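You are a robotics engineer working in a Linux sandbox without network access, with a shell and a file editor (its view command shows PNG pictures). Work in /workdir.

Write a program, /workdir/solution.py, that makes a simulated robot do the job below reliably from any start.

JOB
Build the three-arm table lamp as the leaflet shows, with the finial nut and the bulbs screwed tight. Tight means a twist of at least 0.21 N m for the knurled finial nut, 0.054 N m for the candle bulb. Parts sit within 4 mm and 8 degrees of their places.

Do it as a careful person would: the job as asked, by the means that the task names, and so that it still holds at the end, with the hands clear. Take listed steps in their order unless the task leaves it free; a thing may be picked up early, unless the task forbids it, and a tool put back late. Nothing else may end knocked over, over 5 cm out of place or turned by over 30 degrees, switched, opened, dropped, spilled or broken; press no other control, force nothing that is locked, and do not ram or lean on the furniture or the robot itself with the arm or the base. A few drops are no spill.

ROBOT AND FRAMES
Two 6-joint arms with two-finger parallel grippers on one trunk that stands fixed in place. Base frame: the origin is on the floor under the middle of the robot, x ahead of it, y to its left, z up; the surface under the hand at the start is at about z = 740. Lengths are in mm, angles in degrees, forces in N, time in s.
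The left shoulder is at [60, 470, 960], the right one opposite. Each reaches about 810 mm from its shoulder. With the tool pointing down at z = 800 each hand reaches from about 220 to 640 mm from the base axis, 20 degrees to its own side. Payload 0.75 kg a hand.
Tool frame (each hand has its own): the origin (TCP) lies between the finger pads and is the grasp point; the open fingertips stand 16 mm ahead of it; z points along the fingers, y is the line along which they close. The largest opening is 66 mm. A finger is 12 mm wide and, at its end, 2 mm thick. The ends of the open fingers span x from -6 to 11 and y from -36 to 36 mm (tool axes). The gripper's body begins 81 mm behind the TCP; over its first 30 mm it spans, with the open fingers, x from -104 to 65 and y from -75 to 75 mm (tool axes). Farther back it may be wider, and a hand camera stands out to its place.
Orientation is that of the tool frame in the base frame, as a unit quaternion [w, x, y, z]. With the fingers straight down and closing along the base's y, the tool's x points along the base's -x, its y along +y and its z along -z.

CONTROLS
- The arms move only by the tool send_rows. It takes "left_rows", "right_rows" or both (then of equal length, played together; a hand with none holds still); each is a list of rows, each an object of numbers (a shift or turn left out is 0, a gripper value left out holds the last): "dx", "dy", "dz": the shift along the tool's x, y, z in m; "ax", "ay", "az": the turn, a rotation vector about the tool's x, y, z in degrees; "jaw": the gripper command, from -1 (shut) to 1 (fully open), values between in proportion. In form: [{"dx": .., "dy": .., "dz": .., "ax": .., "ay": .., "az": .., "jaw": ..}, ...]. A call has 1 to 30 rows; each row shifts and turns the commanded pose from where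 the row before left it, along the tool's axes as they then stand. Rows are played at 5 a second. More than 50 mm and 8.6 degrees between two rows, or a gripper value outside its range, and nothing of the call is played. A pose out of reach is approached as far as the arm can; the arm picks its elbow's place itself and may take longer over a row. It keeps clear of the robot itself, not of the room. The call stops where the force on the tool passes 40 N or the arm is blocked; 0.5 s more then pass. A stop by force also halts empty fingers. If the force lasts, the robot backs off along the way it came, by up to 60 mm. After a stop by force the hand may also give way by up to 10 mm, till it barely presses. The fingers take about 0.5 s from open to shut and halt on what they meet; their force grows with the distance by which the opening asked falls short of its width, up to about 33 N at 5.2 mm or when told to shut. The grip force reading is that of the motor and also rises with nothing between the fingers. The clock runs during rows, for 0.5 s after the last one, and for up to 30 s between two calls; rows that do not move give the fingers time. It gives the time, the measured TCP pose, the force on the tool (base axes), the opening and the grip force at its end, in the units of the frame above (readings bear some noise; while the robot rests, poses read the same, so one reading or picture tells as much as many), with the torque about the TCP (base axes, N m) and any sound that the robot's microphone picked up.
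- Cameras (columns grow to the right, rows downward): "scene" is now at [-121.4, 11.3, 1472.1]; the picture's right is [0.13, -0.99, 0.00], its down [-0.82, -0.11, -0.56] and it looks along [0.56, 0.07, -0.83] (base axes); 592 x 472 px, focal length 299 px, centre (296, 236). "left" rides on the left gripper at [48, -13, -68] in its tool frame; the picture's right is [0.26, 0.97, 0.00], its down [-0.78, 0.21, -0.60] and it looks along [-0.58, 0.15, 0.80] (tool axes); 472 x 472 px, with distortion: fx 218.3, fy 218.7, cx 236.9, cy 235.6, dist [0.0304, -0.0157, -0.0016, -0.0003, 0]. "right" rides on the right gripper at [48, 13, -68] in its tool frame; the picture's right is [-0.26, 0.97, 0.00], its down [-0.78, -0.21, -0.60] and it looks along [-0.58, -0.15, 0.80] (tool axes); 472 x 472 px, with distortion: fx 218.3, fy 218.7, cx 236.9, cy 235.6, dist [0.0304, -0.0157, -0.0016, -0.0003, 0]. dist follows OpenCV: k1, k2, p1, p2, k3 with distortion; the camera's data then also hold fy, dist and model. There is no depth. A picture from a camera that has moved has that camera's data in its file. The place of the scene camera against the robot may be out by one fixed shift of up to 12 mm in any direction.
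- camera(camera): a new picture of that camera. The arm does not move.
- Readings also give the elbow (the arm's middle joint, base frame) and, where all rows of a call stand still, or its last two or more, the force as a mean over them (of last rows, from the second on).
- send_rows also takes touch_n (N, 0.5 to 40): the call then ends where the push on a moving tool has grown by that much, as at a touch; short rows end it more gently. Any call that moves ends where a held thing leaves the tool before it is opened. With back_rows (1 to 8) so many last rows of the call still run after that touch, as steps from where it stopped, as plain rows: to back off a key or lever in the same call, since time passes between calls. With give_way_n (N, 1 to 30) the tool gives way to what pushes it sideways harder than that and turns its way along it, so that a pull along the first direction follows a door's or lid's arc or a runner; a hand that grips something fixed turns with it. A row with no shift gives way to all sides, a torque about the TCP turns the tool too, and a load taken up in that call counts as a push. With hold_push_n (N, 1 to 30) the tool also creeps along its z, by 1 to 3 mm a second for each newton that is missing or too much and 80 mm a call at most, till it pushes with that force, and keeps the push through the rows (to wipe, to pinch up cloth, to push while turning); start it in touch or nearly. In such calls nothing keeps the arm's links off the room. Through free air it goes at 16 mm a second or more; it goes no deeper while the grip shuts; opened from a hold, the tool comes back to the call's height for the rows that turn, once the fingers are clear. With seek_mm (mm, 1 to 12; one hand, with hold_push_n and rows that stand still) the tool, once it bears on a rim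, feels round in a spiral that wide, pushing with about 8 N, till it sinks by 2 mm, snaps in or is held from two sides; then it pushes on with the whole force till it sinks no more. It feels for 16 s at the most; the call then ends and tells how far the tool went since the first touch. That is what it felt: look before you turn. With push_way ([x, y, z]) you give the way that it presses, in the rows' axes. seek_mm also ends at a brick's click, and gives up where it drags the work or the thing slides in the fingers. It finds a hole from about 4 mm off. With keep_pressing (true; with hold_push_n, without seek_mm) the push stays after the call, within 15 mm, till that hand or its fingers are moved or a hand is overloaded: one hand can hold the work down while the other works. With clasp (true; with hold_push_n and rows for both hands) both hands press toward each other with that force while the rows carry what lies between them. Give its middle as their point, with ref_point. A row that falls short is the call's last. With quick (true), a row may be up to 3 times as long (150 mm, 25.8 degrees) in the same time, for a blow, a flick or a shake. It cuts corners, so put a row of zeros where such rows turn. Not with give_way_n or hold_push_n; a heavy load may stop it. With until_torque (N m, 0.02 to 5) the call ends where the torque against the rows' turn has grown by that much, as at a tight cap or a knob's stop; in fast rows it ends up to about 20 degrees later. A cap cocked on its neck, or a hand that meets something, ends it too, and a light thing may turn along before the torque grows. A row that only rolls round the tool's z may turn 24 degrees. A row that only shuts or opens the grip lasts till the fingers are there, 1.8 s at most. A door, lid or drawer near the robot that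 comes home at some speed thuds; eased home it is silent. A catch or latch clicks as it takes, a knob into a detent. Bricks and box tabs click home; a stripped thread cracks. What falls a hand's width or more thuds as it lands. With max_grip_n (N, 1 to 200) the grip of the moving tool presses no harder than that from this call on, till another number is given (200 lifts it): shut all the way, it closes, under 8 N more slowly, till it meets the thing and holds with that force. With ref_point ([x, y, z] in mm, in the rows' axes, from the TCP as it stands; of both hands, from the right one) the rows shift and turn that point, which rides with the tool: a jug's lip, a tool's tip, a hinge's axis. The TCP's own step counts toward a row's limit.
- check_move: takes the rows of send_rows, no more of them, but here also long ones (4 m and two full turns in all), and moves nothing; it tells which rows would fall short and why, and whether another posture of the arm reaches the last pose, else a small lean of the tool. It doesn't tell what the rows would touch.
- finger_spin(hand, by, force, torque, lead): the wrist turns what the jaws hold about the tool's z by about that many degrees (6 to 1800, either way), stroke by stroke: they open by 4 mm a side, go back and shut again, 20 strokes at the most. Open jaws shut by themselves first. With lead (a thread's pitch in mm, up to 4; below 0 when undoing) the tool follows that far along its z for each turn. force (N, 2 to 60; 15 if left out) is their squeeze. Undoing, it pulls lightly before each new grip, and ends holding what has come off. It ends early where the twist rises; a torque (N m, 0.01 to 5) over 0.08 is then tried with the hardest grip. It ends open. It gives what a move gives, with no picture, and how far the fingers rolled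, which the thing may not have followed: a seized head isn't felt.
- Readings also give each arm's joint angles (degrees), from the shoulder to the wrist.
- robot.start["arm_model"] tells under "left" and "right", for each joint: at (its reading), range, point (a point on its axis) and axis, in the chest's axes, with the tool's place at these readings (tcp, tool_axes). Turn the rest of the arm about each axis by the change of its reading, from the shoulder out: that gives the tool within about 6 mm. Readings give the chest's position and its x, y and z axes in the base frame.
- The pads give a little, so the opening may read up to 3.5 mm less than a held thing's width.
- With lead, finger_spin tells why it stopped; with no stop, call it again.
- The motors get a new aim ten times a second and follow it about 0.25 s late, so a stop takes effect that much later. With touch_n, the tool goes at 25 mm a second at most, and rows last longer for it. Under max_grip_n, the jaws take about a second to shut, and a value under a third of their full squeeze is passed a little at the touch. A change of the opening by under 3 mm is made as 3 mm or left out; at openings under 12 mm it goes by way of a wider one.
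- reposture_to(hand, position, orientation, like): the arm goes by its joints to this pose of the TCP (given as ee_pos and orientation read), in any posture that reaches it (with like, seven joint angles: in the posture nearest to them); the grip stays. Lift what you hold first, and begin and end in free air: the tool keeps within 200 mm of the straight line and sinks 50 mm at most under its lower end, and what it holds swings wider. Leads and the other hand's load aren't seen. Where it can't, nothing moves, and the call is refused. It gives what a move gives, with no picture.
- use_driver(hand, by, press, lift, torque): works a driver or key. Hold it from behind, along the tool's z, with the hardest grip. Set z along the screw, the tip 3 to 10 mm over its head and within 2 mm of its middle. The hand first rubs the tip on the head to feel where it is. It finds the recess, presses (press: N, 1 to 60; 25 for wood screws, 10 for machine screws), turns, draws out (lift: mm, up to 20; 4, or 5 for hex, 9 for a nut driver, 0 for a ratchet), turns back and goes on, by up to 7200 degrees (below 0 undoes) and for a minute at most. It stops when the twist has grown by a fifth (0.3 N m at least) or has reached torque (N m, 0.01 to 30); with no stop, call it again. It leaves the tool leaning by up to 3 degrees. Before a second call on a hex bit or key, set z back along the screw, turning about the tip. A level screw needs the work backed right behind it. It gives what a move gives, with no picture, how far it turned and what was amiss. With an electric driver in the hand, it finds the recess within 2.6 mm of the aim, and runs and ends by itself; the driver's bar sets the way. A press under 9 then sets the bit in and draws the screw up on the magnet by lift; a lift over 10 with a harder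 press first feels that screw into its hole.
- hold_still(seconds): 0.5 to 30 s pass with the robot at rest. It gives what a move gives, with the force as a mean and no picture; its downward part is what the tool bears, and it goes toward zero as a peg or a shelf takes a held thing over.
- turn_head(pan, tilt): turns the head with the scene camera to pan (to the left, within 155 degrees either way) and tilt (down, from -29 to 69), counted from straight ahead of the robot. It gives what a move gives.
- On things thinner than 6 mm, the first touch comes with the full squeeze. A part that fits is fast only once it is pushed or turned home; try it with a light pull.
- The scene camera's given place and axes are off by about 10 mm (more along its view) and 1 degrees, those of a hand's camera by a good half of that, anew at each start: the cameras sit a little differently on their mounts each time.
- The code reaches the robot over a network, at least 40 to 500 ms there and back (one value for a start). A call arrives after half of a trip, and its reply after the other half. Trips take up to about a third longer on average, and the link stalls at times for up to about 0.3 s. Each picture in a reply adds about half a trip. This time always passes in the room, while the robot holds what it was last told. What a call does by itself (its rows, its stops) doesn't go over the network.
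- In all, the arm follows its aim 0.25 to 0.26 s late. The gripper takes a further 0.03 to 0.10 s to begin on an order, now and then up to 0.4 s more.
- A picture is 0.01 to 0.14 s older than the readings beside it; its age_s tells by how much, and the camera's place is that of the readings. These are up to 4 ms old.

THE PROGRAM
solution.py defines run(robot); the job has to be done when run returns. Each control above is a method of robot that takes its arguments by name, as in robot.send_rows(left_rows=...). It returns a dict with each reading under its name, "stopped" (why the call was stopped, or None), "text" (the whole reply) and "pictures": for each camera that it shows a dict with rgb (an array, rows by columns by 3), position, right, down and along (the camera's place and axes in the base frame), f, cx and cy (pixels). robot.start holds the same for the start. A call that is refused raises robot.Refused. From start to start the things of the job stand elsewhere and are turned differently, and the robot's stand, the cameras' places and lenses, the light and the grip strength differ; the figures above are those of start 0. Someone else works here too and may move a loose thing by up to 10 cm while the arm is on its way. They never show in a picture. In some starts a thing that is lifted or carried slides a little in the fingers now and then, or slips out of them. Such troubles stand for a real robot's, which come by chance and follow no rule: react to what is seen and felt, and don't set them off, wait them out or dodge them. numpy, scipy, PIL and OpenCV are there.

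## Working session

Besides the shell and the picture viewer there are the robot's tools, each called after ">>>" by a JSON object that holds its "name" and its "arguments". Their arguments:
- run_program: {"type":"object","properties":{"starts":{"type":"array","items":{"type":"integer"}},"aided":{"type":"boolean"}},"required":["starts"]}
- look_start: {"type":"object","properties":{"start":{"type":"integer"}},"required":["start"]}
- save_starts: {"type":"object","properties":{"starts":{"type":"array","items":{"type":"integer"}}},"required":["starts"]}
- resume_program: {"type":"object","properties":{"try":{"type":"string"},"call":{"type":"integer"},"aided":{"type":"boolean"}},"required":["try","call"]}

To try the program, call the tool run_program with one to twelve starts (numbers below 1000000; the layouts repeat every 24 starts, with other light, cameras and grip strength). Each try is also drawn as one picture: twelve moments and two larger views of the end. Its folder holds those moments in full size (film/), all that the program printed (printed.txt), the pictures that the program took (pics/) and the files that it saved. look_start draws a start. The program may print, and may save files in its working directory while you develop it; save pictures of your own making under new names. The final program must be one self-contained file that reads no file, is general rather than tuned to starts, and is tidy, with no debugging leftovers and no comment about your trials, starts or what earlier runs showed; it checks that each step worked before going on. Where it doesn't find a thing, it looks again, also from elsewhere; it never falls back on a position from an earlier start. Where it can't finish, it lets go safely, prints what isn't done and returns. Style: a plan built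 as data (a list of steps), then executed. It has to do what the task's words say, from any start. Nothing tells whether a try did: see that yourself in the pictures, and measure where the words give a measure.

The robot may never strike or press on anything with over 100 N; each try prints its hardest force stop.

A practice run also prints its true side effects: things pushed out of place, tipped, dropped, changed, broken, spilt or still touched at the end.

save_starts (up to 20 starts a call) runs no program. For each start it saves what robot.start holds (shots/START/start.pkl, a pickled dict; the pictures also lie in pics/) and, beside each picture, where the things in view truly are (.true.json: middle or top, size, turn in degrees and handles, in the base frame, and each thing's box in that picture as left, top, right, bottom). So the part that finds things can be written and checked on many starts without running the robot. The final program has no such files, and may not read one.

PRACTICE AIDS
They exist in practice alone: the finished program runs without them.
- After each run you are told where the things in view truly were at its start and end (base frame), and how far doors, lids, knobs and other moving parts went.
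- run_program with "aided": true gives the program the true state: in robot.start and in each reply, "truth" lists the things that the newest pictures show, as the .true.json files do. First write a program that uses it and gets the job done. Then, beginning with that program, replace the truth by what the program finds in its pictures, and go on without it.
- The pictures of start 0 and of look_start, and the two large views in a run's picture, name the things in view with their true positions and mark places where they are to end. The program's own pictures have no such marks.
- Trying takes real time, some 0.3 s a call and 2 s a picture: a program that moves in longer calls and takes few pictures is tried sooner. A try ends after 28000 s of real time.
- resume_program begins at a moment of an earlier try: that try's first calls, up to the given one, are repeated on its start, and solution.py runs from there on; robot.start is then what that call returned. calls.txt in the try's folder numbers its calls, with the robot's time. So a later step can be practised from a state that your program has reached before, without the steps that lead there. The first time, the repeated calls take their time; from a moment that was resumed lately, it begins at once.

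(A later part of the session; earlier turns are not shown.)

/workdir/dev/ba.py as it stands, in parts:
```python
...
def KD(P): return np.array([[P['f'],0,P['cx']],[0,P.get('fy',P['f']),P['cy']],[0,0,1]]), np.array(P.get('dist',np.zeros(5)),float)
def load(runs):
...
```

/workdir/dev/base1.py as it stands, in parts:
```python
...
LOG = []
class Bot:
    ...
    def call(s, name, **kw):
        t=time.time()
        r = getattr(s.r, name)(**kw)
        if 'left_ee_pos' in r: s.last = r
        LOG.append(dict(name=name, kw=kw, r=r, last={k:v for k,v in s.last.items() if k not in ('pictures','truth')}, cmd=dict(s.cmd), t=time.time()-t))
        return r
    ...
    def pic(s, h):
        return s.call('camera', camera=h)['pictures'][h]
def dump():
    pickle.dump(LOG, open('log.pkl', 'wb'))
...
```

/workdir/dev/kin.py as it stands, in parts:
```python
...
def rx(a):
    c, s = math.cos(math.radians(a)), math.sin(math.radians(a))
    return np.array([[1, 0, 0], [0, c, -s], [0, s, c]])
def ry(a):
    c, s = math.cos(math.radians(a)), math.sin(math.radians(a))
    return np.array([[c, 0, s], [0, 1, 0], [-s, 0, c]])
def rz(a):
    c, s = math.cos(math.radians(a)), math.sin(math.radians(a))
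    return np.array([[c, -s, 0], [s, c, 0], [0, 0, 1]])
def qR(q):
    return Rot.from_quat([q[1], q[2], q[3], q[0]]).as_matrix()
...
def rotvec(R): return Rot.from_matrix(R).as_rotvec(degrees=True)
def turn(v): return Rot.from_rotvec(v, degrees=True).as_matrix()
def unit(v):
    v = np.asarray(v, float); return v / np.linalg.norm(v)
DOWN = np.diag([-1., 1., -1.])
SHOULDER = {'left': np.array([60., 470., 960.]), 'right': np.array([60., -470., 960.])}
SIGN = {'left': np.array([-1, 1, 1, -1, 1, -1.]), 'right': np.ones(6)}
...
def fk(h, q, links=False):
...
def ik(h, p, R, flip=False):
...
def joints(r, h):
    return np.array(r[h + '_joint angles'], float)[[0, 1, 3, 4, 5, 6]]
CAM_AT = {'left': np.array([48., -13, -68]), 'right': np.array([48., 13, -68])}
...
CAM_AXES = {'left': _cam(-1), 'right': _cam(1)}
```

```bash
cd /workdir/dev; (python3 ba.py ba1.pkl 006_start1 > ba1.txt &  python3 ba.py ba2.pkl 006_start2 > ba2.txt; wait); cat > fit1.py <<'EOF'
from kin import *
import pickle,sys
from scipy.optimize import least_squares
np.set_printoptions(suppress=True,linewidth=200,precision=2)
def axes(h,q):
    a=q*SIGN[h]; R1=rz(a[0]); p,R,el,wr=fk(h,q,True)
    R3=R1@ry(a[1]+a[2]-90); R4=R3@rx(a[3])
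    return [(SHOULDER[h],np.array([0,0,1.])),(SHOULDER[h],R1[:,1]),(el,R1[:,1]),(wr,R3[:,0]),(wr,R4[:,1]),(wr,R[:,2])],p,R,el,wr
def torque(h,q):
    A,p,R,el,wr=axes(h,q); g=np.array([0,0,-9.81e-3])
    M=[(0.8,(SHOULDER[h]+el)/2,1),(0.45,el*0.5+wr*0.5,2),(0.3,el*0.1+wr*0.9,3),(0.8,wr+R[:,2]*95,5)]
    return np.array([sum(np.cross(c-o,m*g)@ax for m,c,k in M if k>=j) for j,(o,ax) in enumerate(A)])*SIGN[h]
def fit(fn,sag,verbose=False):
    V,X,obs,e=pickle.load(open(fn,'rb'))
    V=[v for v in V if v['cnt']>55]
    for v in V: v['qq']=(ik(v['h'],v['p'],v['R'])+v['q'])/2; v['tau']=torque(v['h'],v['q'])
    def res(x,full=False):
        out=[]
        for v in V:
            h=v['h']; a=x[7:25] if h=='right' else x[25:]
            p,R=fk(h,v['qq']+a[:6]+sag*a[12:18]*v['tau'])
            c=p+R@(CAM_AT[h]+a[6:9]); C=R@turn(a[9:12])@CAM_AXES[h]
            G=turn(x[3:6]); o=np.array([450,0,800.])
            ct=G@(v['ct']-o)*(1+x[6]/100)+o+x[:3]; Ct=G@v['Ct']
            out.append(np.r_[ct-c,rotvec(Ct@C.T)])
        out=np.array(out)
        if full: return out
        pr=np.r_[x[:7]/30,np.tile([1/4]*6+[1/5]*3+[1/0.6]*3+[1/2]*6,2)*x[7:]]
        return np.r_[(out/[.6,.6,.6,.1,.1,.1]).ravel(),pr]
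    s=least_squares(res,np.zeros(43),loss='soft_l1'); x=s.x
    o=res(x,True)
    print(fn,sag,'rms',np.sqrt((o**2).mean(0)),'gauge',x[:7])
    for a in (x[7:25],x[25:]): print('   dq',a[:6],'mount',a[6:9],a[9:12],'sag',a[12:])
    if verbose:
        for v,r in zip(V,o): print(v['h'][0],v['cnt'],v['q'].round(),r,v['tau'])
    return x
if __name__=='__main__':
  for k in range(3):
    for sag in (0,1): fit(f'ba{k}.pkl',sag)
EOF
python3 fit1.py
```

```text
ba0.pkl 0 rms [0.66 0.52 0.8  0.16 0.14 0.12] gauge [ 7.66  6.05  2.3  -0.41 -0.74  0.54 -0.92]
   dq [ 2.34  0.01 -0.6  -3.89 -3.52 -0.98] mount [-2.06 -3.39 -0.02] [0.21 0.21 0.01] sag [-0.  0.  0. -0.  0. -0.]
   dq [-1.98 -0.51  0.44  2.94  0.36  0.47] mount [-5.15  2.76  6.93] [-0.33  0.16 -0.03] sag [0. 0. 0. 0. 0. 0.]
ba0.pkl 1 rms [0.66 0.5  0.8  0.15 0.13 0.12] gauge [ 7.67  6.15  2.71 -0.4  -0.72  0.54 -0.93]
   dq [ 2.32  0.1  -1.09 -3.87 -3.51 -0.99] mount [-2.14 -3.34 -0.42] [0.22 0.21 0.01] sag [-0.   -0.01  0.12 -0.13 -0.35  0.  ]
   dq [-1.99 -0.44  1.67  2.96  0.31  0.46] mount [-5.08  2.79  6.03] [-0.33  0.19 -0.03] sag [-0.   -0.   -0.32 -0.63 -0.29  0.  ]
ba1.pkl 0 rms [0.6  0.68 0.63 0.12 0.19 0.14] gauge [-0.69  1.49  3.68  0.64 -0.61 -0.96  0.33]
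   dq [-0.52  0.28 -0.14  1.15 -0.03 -2.91] mount [ 8.3   7.63 -1.37] [-0.15 -0.06 -0.09] sag [-0. -0.  0. -0.  0.  0.]
   dq [ 1.38  0.49 -0.   -3.42 -2.   -1.38] mount [ 6.28  0.59 -9.67] [ 0.03 -0.18  0.01] sag [0. 0. 0. 0. 0. 0.]
ba1.pkl 1 rms [0.59 0.68 0.62 0.1  0.16 0.14] gauge [-0.1   1.94  5.54  0.67 -0.75 -0.97  0.31]
   dq [-0.48  0.36 -0.14  1.14  0.   -2.87] mount [ 8.2   7.85 -2.09] [-0.08 -0.13 -0.09] sag [-0.   -0.02 -0.02 -0.29 -0.52 -0.  ]
   dq [ 1.32  0.25 -0.23 -3.35 -2.01 -1.45] mount [  6.1    0.59 -10.66] [-0.12 -0.23  0.01] sag [ 0.    0.02  0.08 -0.78 -1.05  0.  ]
ba2.pkl 0 rms [0.83 0.44 0.73 0.11 0.16 0.12] gauge [-7.42 11.01 -1.1   1.34  1.07  1.12  0.95]
   dq [-0.68 -0.27  0.02  3.35  0.41 -1.56] mount [-2.66 -5.98  6.53] [ 0.32 -0.07  0.01] sag [ 0. -0.  0.  0. -0.  0.]
   dq [-0.84 -0.4   0.29  1.29  1.95 -0.79] mount [ 4.78 -4.75 -7.94] [-0.26  0.33  0.05] sag [0. 0. 0. 0. 0. 0.]
ba2.pkl 1 rms [0.8  0.41 0.73 0.1  0.14 0.12] gauge [-6.91 10.75  0.16  1.33  1.01  1.1   0.91]
   dq [-0.7  -0.39 -1.67  3.33  0.43 -1.55] mount [-2.8  -6.05  5.78] [ 0.32 -0.05  0.01] sag [-0.    0.01  0.45 -0.45 -0.83  0.  ]
   dq [-0.84 -0.23  0.42  1.27  1.94 -0.81] mount [ 4.83 -4.84 -8.66] [-0.28  0.41  0.05] sag [-0.   -0.02 -0.06 -0.73 -0.31  0.  ]
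```

```bash
cd /workdir/dev
cat > t4.py <<'EOF'
from fit1 import *
from ba import KD
from PIL import Image
ims=[]
for k in range(3):
    x=fit(f'ba{k}.pkl',0)
    V=pickle.load(open(f'ba{k}.pkl','rb'))[0]
    for h,a in (('left',x[25:]),('right',x[7:25])):
        I=np.array([v['P']['rgb'] for v in V if v['h']==h]); m=np.percentile(I,80,axis=0).astype(np.uint8)
        m=np.clip(m*1.5,0,255).astype(np.uint8)
        K,D=KD([v for v in V if v['h']==h][0]['P'])
        for mount,col in ((a[6:9],(255,0,0)),(0,(0,0,255))):
            C=turn(a[9:12])@CAM_AXES[h]
            pts=np.array([(xx,yy,16.) for xx in(-6,6) for yy in(-33,33)]+[(0,0,0)])
            uv=cv2.projectPoints((pts-CAM_AT[h]-mount)@C,np.zeros(3),np.zeros(3),K,D)[0][:,0]
            for u in uv: cv2.circle(m,tuple(u.round().astype(int)),1,col,-1)
        ims.append(m)
Image.fromarray(np.vstack([np.hstack(ims[0::2]),np.hstack(ims[1::2])])).save('a.png')
EOF
python3 t4.py >/dev/null
```

```text
(no output)
```

View /workdir/dev/a.png

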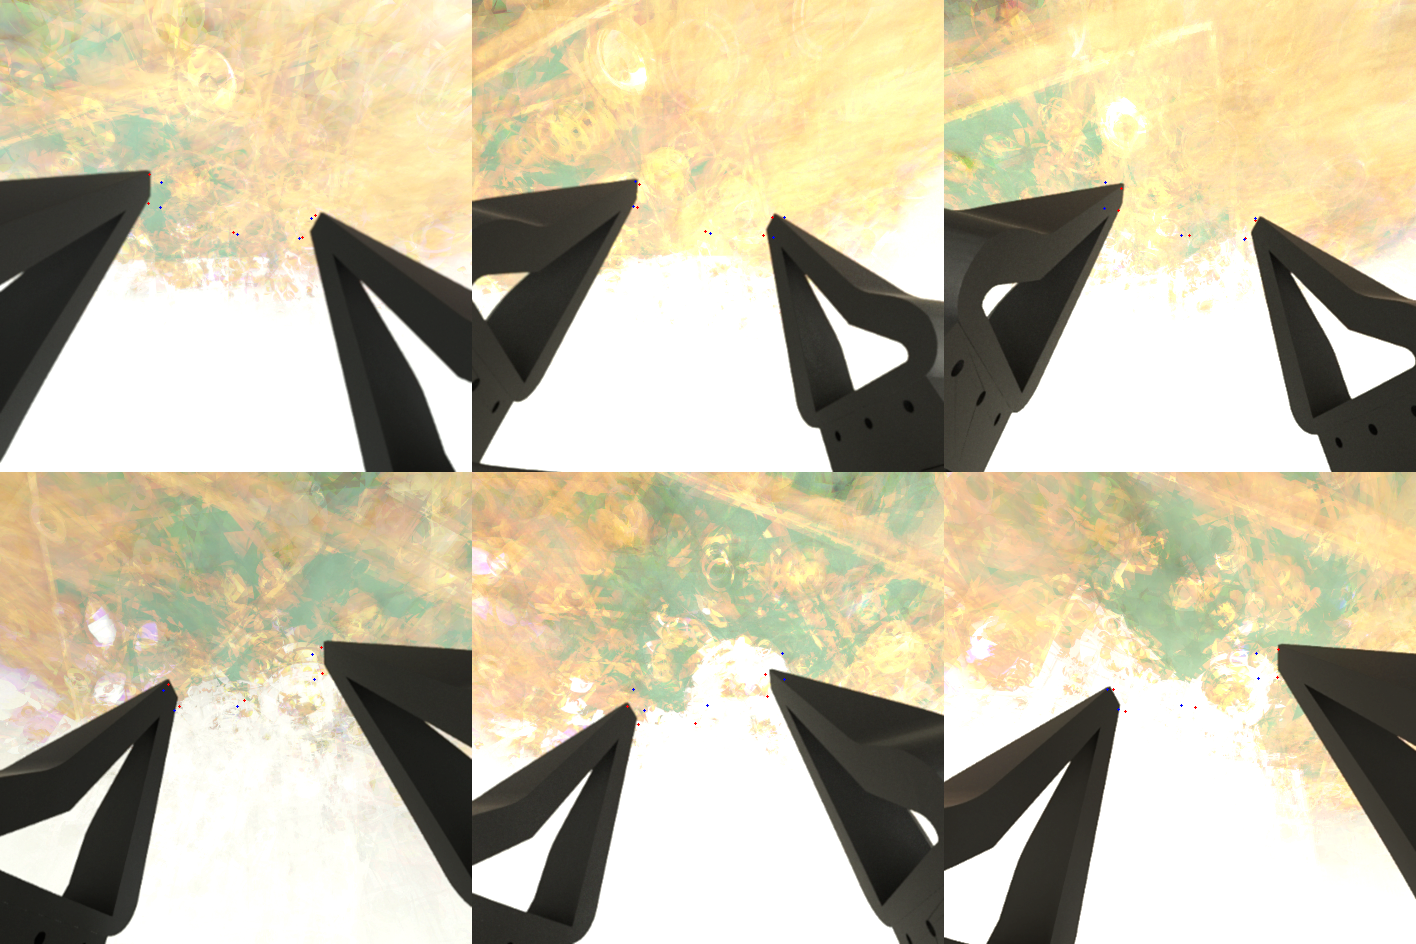

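```bash
cd /workdir/dev; cat > t5.py <<'EOF'
from fit1 import *
def jac(h,q):
    A,p,R,el,wr=axes(h,q)
    return np.array([np.r_[np.cross(ax,p-o)/1000,ax]*s for (o,ax),s in zip(A,SIGN[h])]).T
for run in ['005_start0','006_start0','006_start1','006_start2']:
  L=pickle.load(open(f'../runs/{run}/log.pkl','rb'))
  for h in ('left','right'):
    E=[];T=[];D=[];Q=[];prev=None
    for e in L:
        if e['name']=='send_rows' and h+'_rows' in e['kw']:
            r=e['r']; qc=ik(h,*e['cmd'][h]); q=ik(h,np.array(r[h+'_ee_pos']),qR(r[h+'_orientation']))
            if qc is None or q is None: continue
            E.append(q-qc); T.append(jac(h,q).T@np.r_[r[h+'_wrist_force'],r[h+'_torque']]); Q.append(q)
            D.append(q-prev if prev is not None else q*0); prev=q
    E=np.array(E);T=np.array(T);D=np.array(D);Q=np.array(Q)
    print(run,h,len(E))
    print('  k  ',np.array([np.polyfit(E[:,j],T[:,j],1)[0] for j in range(6)]),'corr',np.array([np.corrcoef(E[:,j],T[:,j])[0,1] for j in range(6)]))
    for s in (1,-1):
        print('  dir',s,'lag',np.array([np.median(E[D[:,j]*s>2,j]) for j in range(6)]),'sd',np.array([np.std(E[D[:,j]*s>2,j]) for j in range(6)]),'tau',np.array([np.median(T[D[:,j]*s>2,j]) for j in range(6)]),'sd',np.array([np.std(T[D[:,j]*s>2,j]) for j in range(6)]))
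    if run=='005_start0' and h=='right':
        i=np.argmax(abs(T[:,1]));print(E[i],T[i])
# nominal geometry
L=sum([pickle.load(open(f'../runs/006_start{k}/log.pkl','rb')) for k in range(3)],[])
for h in ('left','right'):
    d=[];c=[]
    for e in L:
        if e['name']=='camera' and e['kw']['camera']==h:
            r=e['last'];p=np.array(r[h+'_ee_pos']);R=qR(r[h+'_orientation']);P=e['r']['pictures'][h];C=np.array([P['right'],P['down'],P['along']]).T
            d.append(ik(h,p,R)-joints(r,h)); c.append(np.r_[R.T@(P['position']-p),rotvec(R.T@C@CAM_AXES[h].T)])
    print(h,np.mean(d,0),np.std(d,0)); 
    for k in range(3): print(np.mean(c[26*k:26*k+26],0),np.std(c[26*k:26*k+26],0))
EOF
python3 t5.py 2>/dev/null
```

```text
005_start0 left 28
  k   [-0.4   0.43  0.12  0.13  0.08 -0.02] corr [-0.17  0.47  0.17  0.28  0.07 -0.28]
  dir 1 lag [-0.19 -0.28 -0.8  -0.34  0.01  0.13] sd [0.17 0.32 1.02 0.3  0.86 0.54] tau [ 0.13 -0.94 -0.67 -0.08 -0.38  0.02] sd [0.08 0.47 0.66 0.19 0.66 0.04]
  dir -1 lag [-0.29  1.03  0.26  0.37  0.62  0.14] sd [0.34 0.59 1.52 0.32 0.59 0.53] tau [ 0.08  0.93  0.64  0.02 -0.22  0.01] sd [0.32 0.65 0.53 0.16 0.76 0.04]
005_start0 right 37
  k   [ 0.33  0.87  0.11 -0.01  0.17 -0.  ] corr [ 0.14  0.46  0.15 -0.07  0.25 -0.01]
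  dir 1 lag [-0.02 -0.62 -0.23 -0.29 -0.69  0.51] sd [0.31 1.54 1.29 0.66 1.71 1.01] tau [ 0.17 -0.53 -0.88 -0.01 -0.12  0.02] sd [0.41 3.51 1.22 0.13 0.67 0.04]
  dir -1 lag [ 0.03  0.56  0.67 -0.19  0.1   1.01] sd [0.18 0.8  2.38 1.01 0.86 0.8 ] tau [ 0.1   0.55  0.65 -0.03  0.04  0.01] sd [0.44 0.81 0.6  0.24 1.06 0.04]
[ 0.19 -1.9  -2.27 -0.13  1.95 -0.28] [ -0.13 -12.64  -4.52  -0.75   1.44   0.07]
006_start0 left 33
  k   [0.33 0.08 1.25 0.1  0.73 0.03] corr [0.21 0.09 0.59 0.28 0.28 0.31]
  dir 1 lag [ 0.12 -0.35 -0.28 -0.4  -0.32  0.05] sd [0.19 0.32 0.52 0.31 0.34 0.29] tau [ 0.02  0.53 -1.34 -0.06 -0.24 -0.02] sd [0.41 0.65 0.57 0.14 1.19 0.02]
  dir -1 lag [0.22 0.59 0.58 0.27 0.28 0.28] sd [0.22 0.51 0.45 0.27 0.32 0.32] tau [-0.01  0.14  1.96  0.09 -0.02  0.01] sd [0.22 0.51 0.61 0.09 0.95 0.03]
006_start0 right 105
  k   [-0.03  0.08  1.52  0.19 -0.73  0.01] corr [-0.03  0.1   0.63  0.27 -0.28  0.19]
  dir 1 lag [-0.06 -0.55 -0.38  0.25 -0.5  -0.35] sd [0.21 0.43 0.57 0.2  0.53 0.33] tau [ 0.    0.33 -1.36 -0.13  0.27 -0.  ] sd [0.3  0.62 0.63 0.09 1.17 0.02]
  dir -1 lag [-0.11  0.79  0.62  0.71  0.21  0.22] sd [0.35 0.49 0.95 0.28 0.47 0.3 ] tau [ 0.09  0.04  1.82  0.08 -0.03  0.01] sd [0.35 0.58 0.52 0.14 1.09 0.03]
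006_start1 left 33
  k   [-0.05  0.12  1.76  0.16  0.48  0.02] corr [-0.03  0.13  0.6   0.44  0.17  0.29]
  dir 1 lag [-0.19 -0.41 -0.54 -0.11  0.11 -0.4 ] sd [0.15 0.37 0.28 0.29 0.44 0.25] tau [ 0.2   0.44 -1.49 -0.09  0.39  0.  ] sd [0.32 0.73 0.64 0.11 1.16 0.02]
  dir -1 lag [-0.23  0.87  0.18  0.74  0.22  0.1 ] sd [0.22 0.48 0.56 0.22 0.25 0.19] tau [ 0.12 -0.03  1.85  0.07 -0.29  0.01] sd [0.42 0.58 0.71 0.18 1.05 0.02]
006_start1 right 105
  k   [ 0.29  0.02  2.62  0.18 -0.5   0.02] corr [ 0.21  0.03  0.77  0.33 -0.16  0.24]
  dir 1 lag [-0.01 -0.5  -0.33  0.15 -0.37 -0.41] sd [0.22 0.16 0.27 0.31 0.25 0.35] tau [ 0.03  0.42 -1.36 -0.02  0.24 -0.  ] sd [0.45 0.62 0.51 0.13 1.13 0.02]
  dir -1 lag [0.05 0.53 0.51 0.4  0.18 0.19] sd [0.23 0.39 0.38 0.23 0.38 0.26] tau [0.18 0.11 1.8  0.03 0.08 0.01] sd [0.29 0.56 0.64 0.12 1.06 0.01]
006_start2 left 33
  k   [0.02 0.2  1.56 0.04 0.09 0.  ] corr [0.03 0.21 0.53 0.11 0.03 0.02]
  dir 1 lag [-0.22 -0.35 -0.29  0.1  -0.19 -0.29] sd [0.37 0.33 0.2  0.23 0.31 0.44] tau [ 0.04  0.48 -1.47 -0.05  0.77 -0.01] sd [0.31 0.71 0.45 0.1  1.02 0.03]
  dir -1 lag [-0.04  0.7   0.45  0.62  0.26 -0.16] sd [0.46 0.44 0.57 0.33 0.29 0.46] tau [ 0.02 -0.07  1.64 -0.04 -0.74  0.02] sd [0.22 0.47 0.66 0.14 0.86 0.02]
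006_start2 right 105
  k   [ 0.2  -0.03  2.25  0.19 -0.89  0.01] corr [ 0.18 -0.03  0.75  0.28 -0.29  0.13]
  dir 1 lag [-0.19 -0.24 -0.31  0.09 -0.18 -0.41] sd [0.24 0.32 0.55 0.25 0.37 0.29] tau [-0.01  0.55 -1.85 -0.15  0.46 -0.01] sd [0.3  0.72 0.58 0.13 1.19 0.03]
  dir -1 lag [-0.22  1.08  0.49  0.48  0.37  0.14] sd [0.28 0.43 0.5  0.21 0.43 0.26] tau [-0.17  0.1   2.11  0.04 -0.1   0.01] sd [0.24 0.62 1.4  0.09 1.04 0.03]
left [-0.   -0.1   0.13  0.   -0.07  0.05] [0.04 0.04 0.06 0.07 0.07 0.07]
[ 48.22 -12.57 -66.81  -0.18   0.12  -0.02] [0.65 0.53 0.36 0.16 0.14 0.12]
[ 47.74 -12.44 -66.98  -0.13   0.02   0.16] [0.64 0.5  0.5  0.15 0.16 0.17]
[ 48.12 -12.27 -66.89  -0.14   0.15   0.12] [0.35 0.46 0.39 0.09 0.07 0.11]
right [ 0.01 -0.1   0.14 -0.   -0.08  0.04] [0.04 0.06 0.09 0.07 0.07 0.06]
[ 46.98  11.87 -68.4    0.09   0.1   -0.23] [0.69 0.67 0.72 0.13 0.1  0.17]
[ 47.69  12.21 -68.11   0.13   0.06  -0.07] [0.68 0.42 0.42 0.1  0.11 0.11]
[ 47.98  12.02 -68.22   0.13   0.04  -0.08] [0.49 0.53 0.42 0.11 0.08 0.13]
```

```bash
cd /workdir/dev; cat > sel.py <<'EOF'
from kin import *
import pickle
np.set_printoptions(suppress=True,linewidth=200,precision=2)
rng=np.random.default_rng(0)
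V,X,obs,e=pickle.load(open('ba0.pkl','rb'))
print(np.histogram(X[:,2],[-200,200,700,730,745,760,800,1050,1500]))
h='left'
X=X[rng.choice(len(X),160,replace=False)]
X=np.r_[X,X*[1,-1,1]][::2]
fm=np.median([v['P']['rgb'].max(2) for v in V if v['h']==h],0)<55
def cam(q,a):
    p,R=fk(h,q+a[:6]); return p+R@(CAM_AT[h]+a[6:9]),R@turn(a[9:12])@CAM_AXES[h]
def proj(c,C,X):
    y=(X-c)@C; return y[:,:2]/y[:,2:]*218+236,y[:,2]
def vis(c,C,X):
    u,z=proj(c,C,X); ok=(z>0)&(u>8).all(1)&(u<464).all(1)
    i=u.clip(0,471).astype(int); return ok&~fm[i[:,1],i[:,0]]
G=np.array([(x,y,760.) for x in range(260,680,40) for y in range(-60,560,40)])
cands=[]
while len(cands)<700:
    at=np.array([rng.uniform(200,620),rng.uniform(100,520),rng.uniform(1000,1090)])
    P=np.array([rng.uniform(300,720),rng.uniform(-80,500),760])
    look=unit(P-at)
    if look[2]>-0.6: continue
    e1=unit(np.cross(look,[1,0,0.]));C=np.array([e1,np.cross(look,e1),look]).T@rz(rng.uniform(0,360))
    R=C@CAM_AXES[h].T;p=at-R@CAM_AT[h];q=ik(h,p,R)
    if q is None or q[2]<35 or q[2]>150 or not 20<q[4]<115 or abs(q[3])>70 or abs(q[5])>160: continue
    pts=np.array([p+R@np.array(v) for v in [(0,36,16),(0,-36,16)]+[(x,y,z) for x in(65,-104) for y in(75,-75) for z in(-81,-130)]]+[fk(h,q,True)[3]])
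    if pts[:,2].min()<945 or pts[:,1].min()<35 or (pts[:,0]-(pts[:,2]-749)*0.4).max()>520: continue
    c,C=cam(q,np.zeros(12)); ok=vis(c,C,X); u0,_=proj(c,C,X); n=len(X)
    J=np.zeros((n,2,12+3*n))
    for k in range(12):
        a=np.zeros(12);a[k]=.01;J[:,:,k]=(proj(*cam(q,a),X)[0]-u0)/.01
    for k in range(3):
        d=(proj(c,C,X+np.eye(3)[k]*.01)[0]-u0)/.01
        J[np.arange(n),:,12+3*np.arange(n)+k]=d
    J=J[ok].reshape(-1,12+3*n)/0.8
    d=G-c; steep=-d[:,2]/np.linalg.norm(d,axis=1)
    cands.append((q,(J.T@J).astype(np.float32),vis(c,C,G)*(steep>0.7),at,P))
W=[]
for p in [(380,120,900),(500,200,780),(350,350,780)]:
    for yaw in (-90,0,90):
        q=ik(h,np.array(p,float),rz(yaw)@DOWN);p0,R0=fk(h,q);J=np.zeros((9,12))
        for k in range(12):
            a=np.zeros(12);a[k]=.01;p1,R1=fk(h,q+a[:6]);J[:,k]=np.r_[p1-p0,rotvec(R1@R0.T)*3,a[6:9]]/.01
        W.append(J)
W=np.vstack(W)
H0=np.diag(np.r_[[1/.3**2,1/.5**2,1/.5**2,1/9,1/9,1/4],[1/36]*3,[1/.4**2]*3,[1e-4]*(3*len(X))])
def cost(H,cov):
    S=np.linalg.solve(H,np.eye(len(H))[:,:12])[:12]
    return np.sqrt(np.trace(W@S@W.T)/9)+0.6*np.mean(np.maximum(0,4-cov)**2),np.sqrt(np.diag(S))
S=list(range(10))
for it in range(30):
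    k=it%10; rest=[s for j,s in enumerate(S) if j!=k]
    H=H0+sum(cands[s][1].astype(float) for s in rest); cov=sum(cands[s][2]*1 for s in rest)
    pool=list(rng.choice(len(cands),200,replace=False))+[S[k]]
    cs=[cost(H+cands[s][1],cov+cands[s][2])[0] for s in pool]; S[k]=pool[int(np.argmin(cs))]
print(cost(H+cands[S[k]][1],cov+cands[S[k]][2]), np.bincount(cov+cands[S[k]][2]))
S.sort(key=lambda s:cands[s][0][5])
for s in S: print(cands[s][0].round().astype(int).tolist(),cands[s][3].round(),cands[s][4].round(),fk(h,cands[s][0])[0].round())
EOF
time python3 sel.py
```

```text
(array([ 18,   5,   3,  60,  94, 177, 538,   0]), array([-200,  200,  700,  730,  745,  760,  800, 1050, 1500]))
(np.float64(2.5914974633300076), array([0.26, 0.05, 0.05, 0.02, 0.03, 0.39, 0.23, 0.38, 0.23, 0.03, 0.02, 0.39])) [ 0  0  1  3 62 32 27 29 14  8]
[17, -5, 119, -35, 51, -132] [ 449.  442. 1058.] [415. 459. 760.] [441. 447. 975.]
[25, 27, 69, -32, 95, -71] [ 503.  379. 1084.] [551. 360. 760.] [ 516.  375. 1000.]
[36, 8, 98, -29, 85, -69] [ 401.  346. 1077.] [431. 306. 760.] [410. 336. 994.]
[16, 43, 36, 23, 114, -50] [ 512.  323. 1074.] [537.  -9. 760.] [ 516.  263. 1015.]
[-25, -4, 111, 37, 85, -4] [ 335.  500. 1089.] [553. 447. 760.] [ 381.  488. 1019.]
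[59, -10, 112, -20, 86, 7] [ 205.  279. 1080.] [476. 207. 760.] [ 259.  266. 1017.]
[26, 32, 65, 37, 98, 27] [ 414.  186. 1076.] [451.  94. 760.] [423. 163. 996.]
[22, 21, 88, 61, 50, 77] [ 510.  172. 1085.] [543.  65. 760.] [ 518.  145. 1005.]
[24, 39, 51, 41, 87, 99] [ 528.  132. 1087.] [453. 121. 760.] [ 509.  129. 1005.]
[34, 10, 96, 33, 48, 138] [ 445.  142. 1085.] [355.  84. 760.] [ 423.  127. 1005.]
real	0m24.884s
user	0m26.088s
sys	0m0.857s
```

```bash
cd /workdir; cat dev/kin.py dev/base1.py > solution.py; cat >> solution.py <<'EOF'
import os
SURVEY=[[17,-5,119,-35,51,-132],[25,27,69,-32,95,-71],[36,8,98,-29,85,-69],[16,43,36,23,114,-50],[-25,-4,111,37,85,-4],[30,22,70,18,82,-7],
 [59,-10,112,-20,86,7],[44,13,84,-8,74,25],[26,32,65,37,98,27],[22,21,88,61,50,77],[24,39,51,41,87,99],[34,10,96,33,48,138]]
def both(b,Q,jaw=None,quick=True):
    q0={h:ik(h,*b.cmd[h]) for h in Q}
    for n in range(1,200):
        P={h:[fk(h,q0[h]+(np.array(Q[h])-q0[h])*i/n) for i in range(n+1)] for h in Q}
        if all(np.linalg.norm(a[0]-c[0])<(60 if quick else 45) and np.linalg.norm(rotvec(a[1].T@c[1]))<(16 if quick else 8.3) for h in Q for a,c in zip(P[h],P[h][1:])): break
    kw={}
    for h in Q:
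        rows=[]
        for (p0,R0),(p,R) in zip(P[h],P[h][1:]):
            d=R0.T@(p-p0)/1000;a=rotvec(R0.T@R); rows.append(dict(dx=d[0],dy=d[1],dz=d[2],ax=a[0],ay=a[1],az=a[2]))
        if jaw is not None: rows[0]['jaw']=jaw
        kw[h+'_rows']=rows; b.cmd[h]=P[h][-1]
    r=b.call('send_rows',quick=quick,**kw)
    if r['stopped']: print('stopped',r['stopped'])
def run(robot):
    b = Bot(robot); t=time.time()
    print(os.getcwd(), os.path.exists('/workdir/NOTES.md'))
    LOG.append(dict(name='start',kw={},r=robot.start))
    for k,q in enumerate(SURVEY):
        both(b,dict(left=q,right=q)); b.pic('left'); b.pic('right')
        if k==4: b.pic('scene')
    q=[0,-20,110,0,20,0]
    for jaw in (1,0.4,-0.3,-1):
        both(b,dict(left=q,right=q),jaw=jaw,quick=False); b.call('hold_still',seconds=1.5); b.pic('left'); b.pic('right'); b.call('hold_still',seconds=.5)
    dump()
    print(time.time()-t)
EOF
```

```text
(no output)
```

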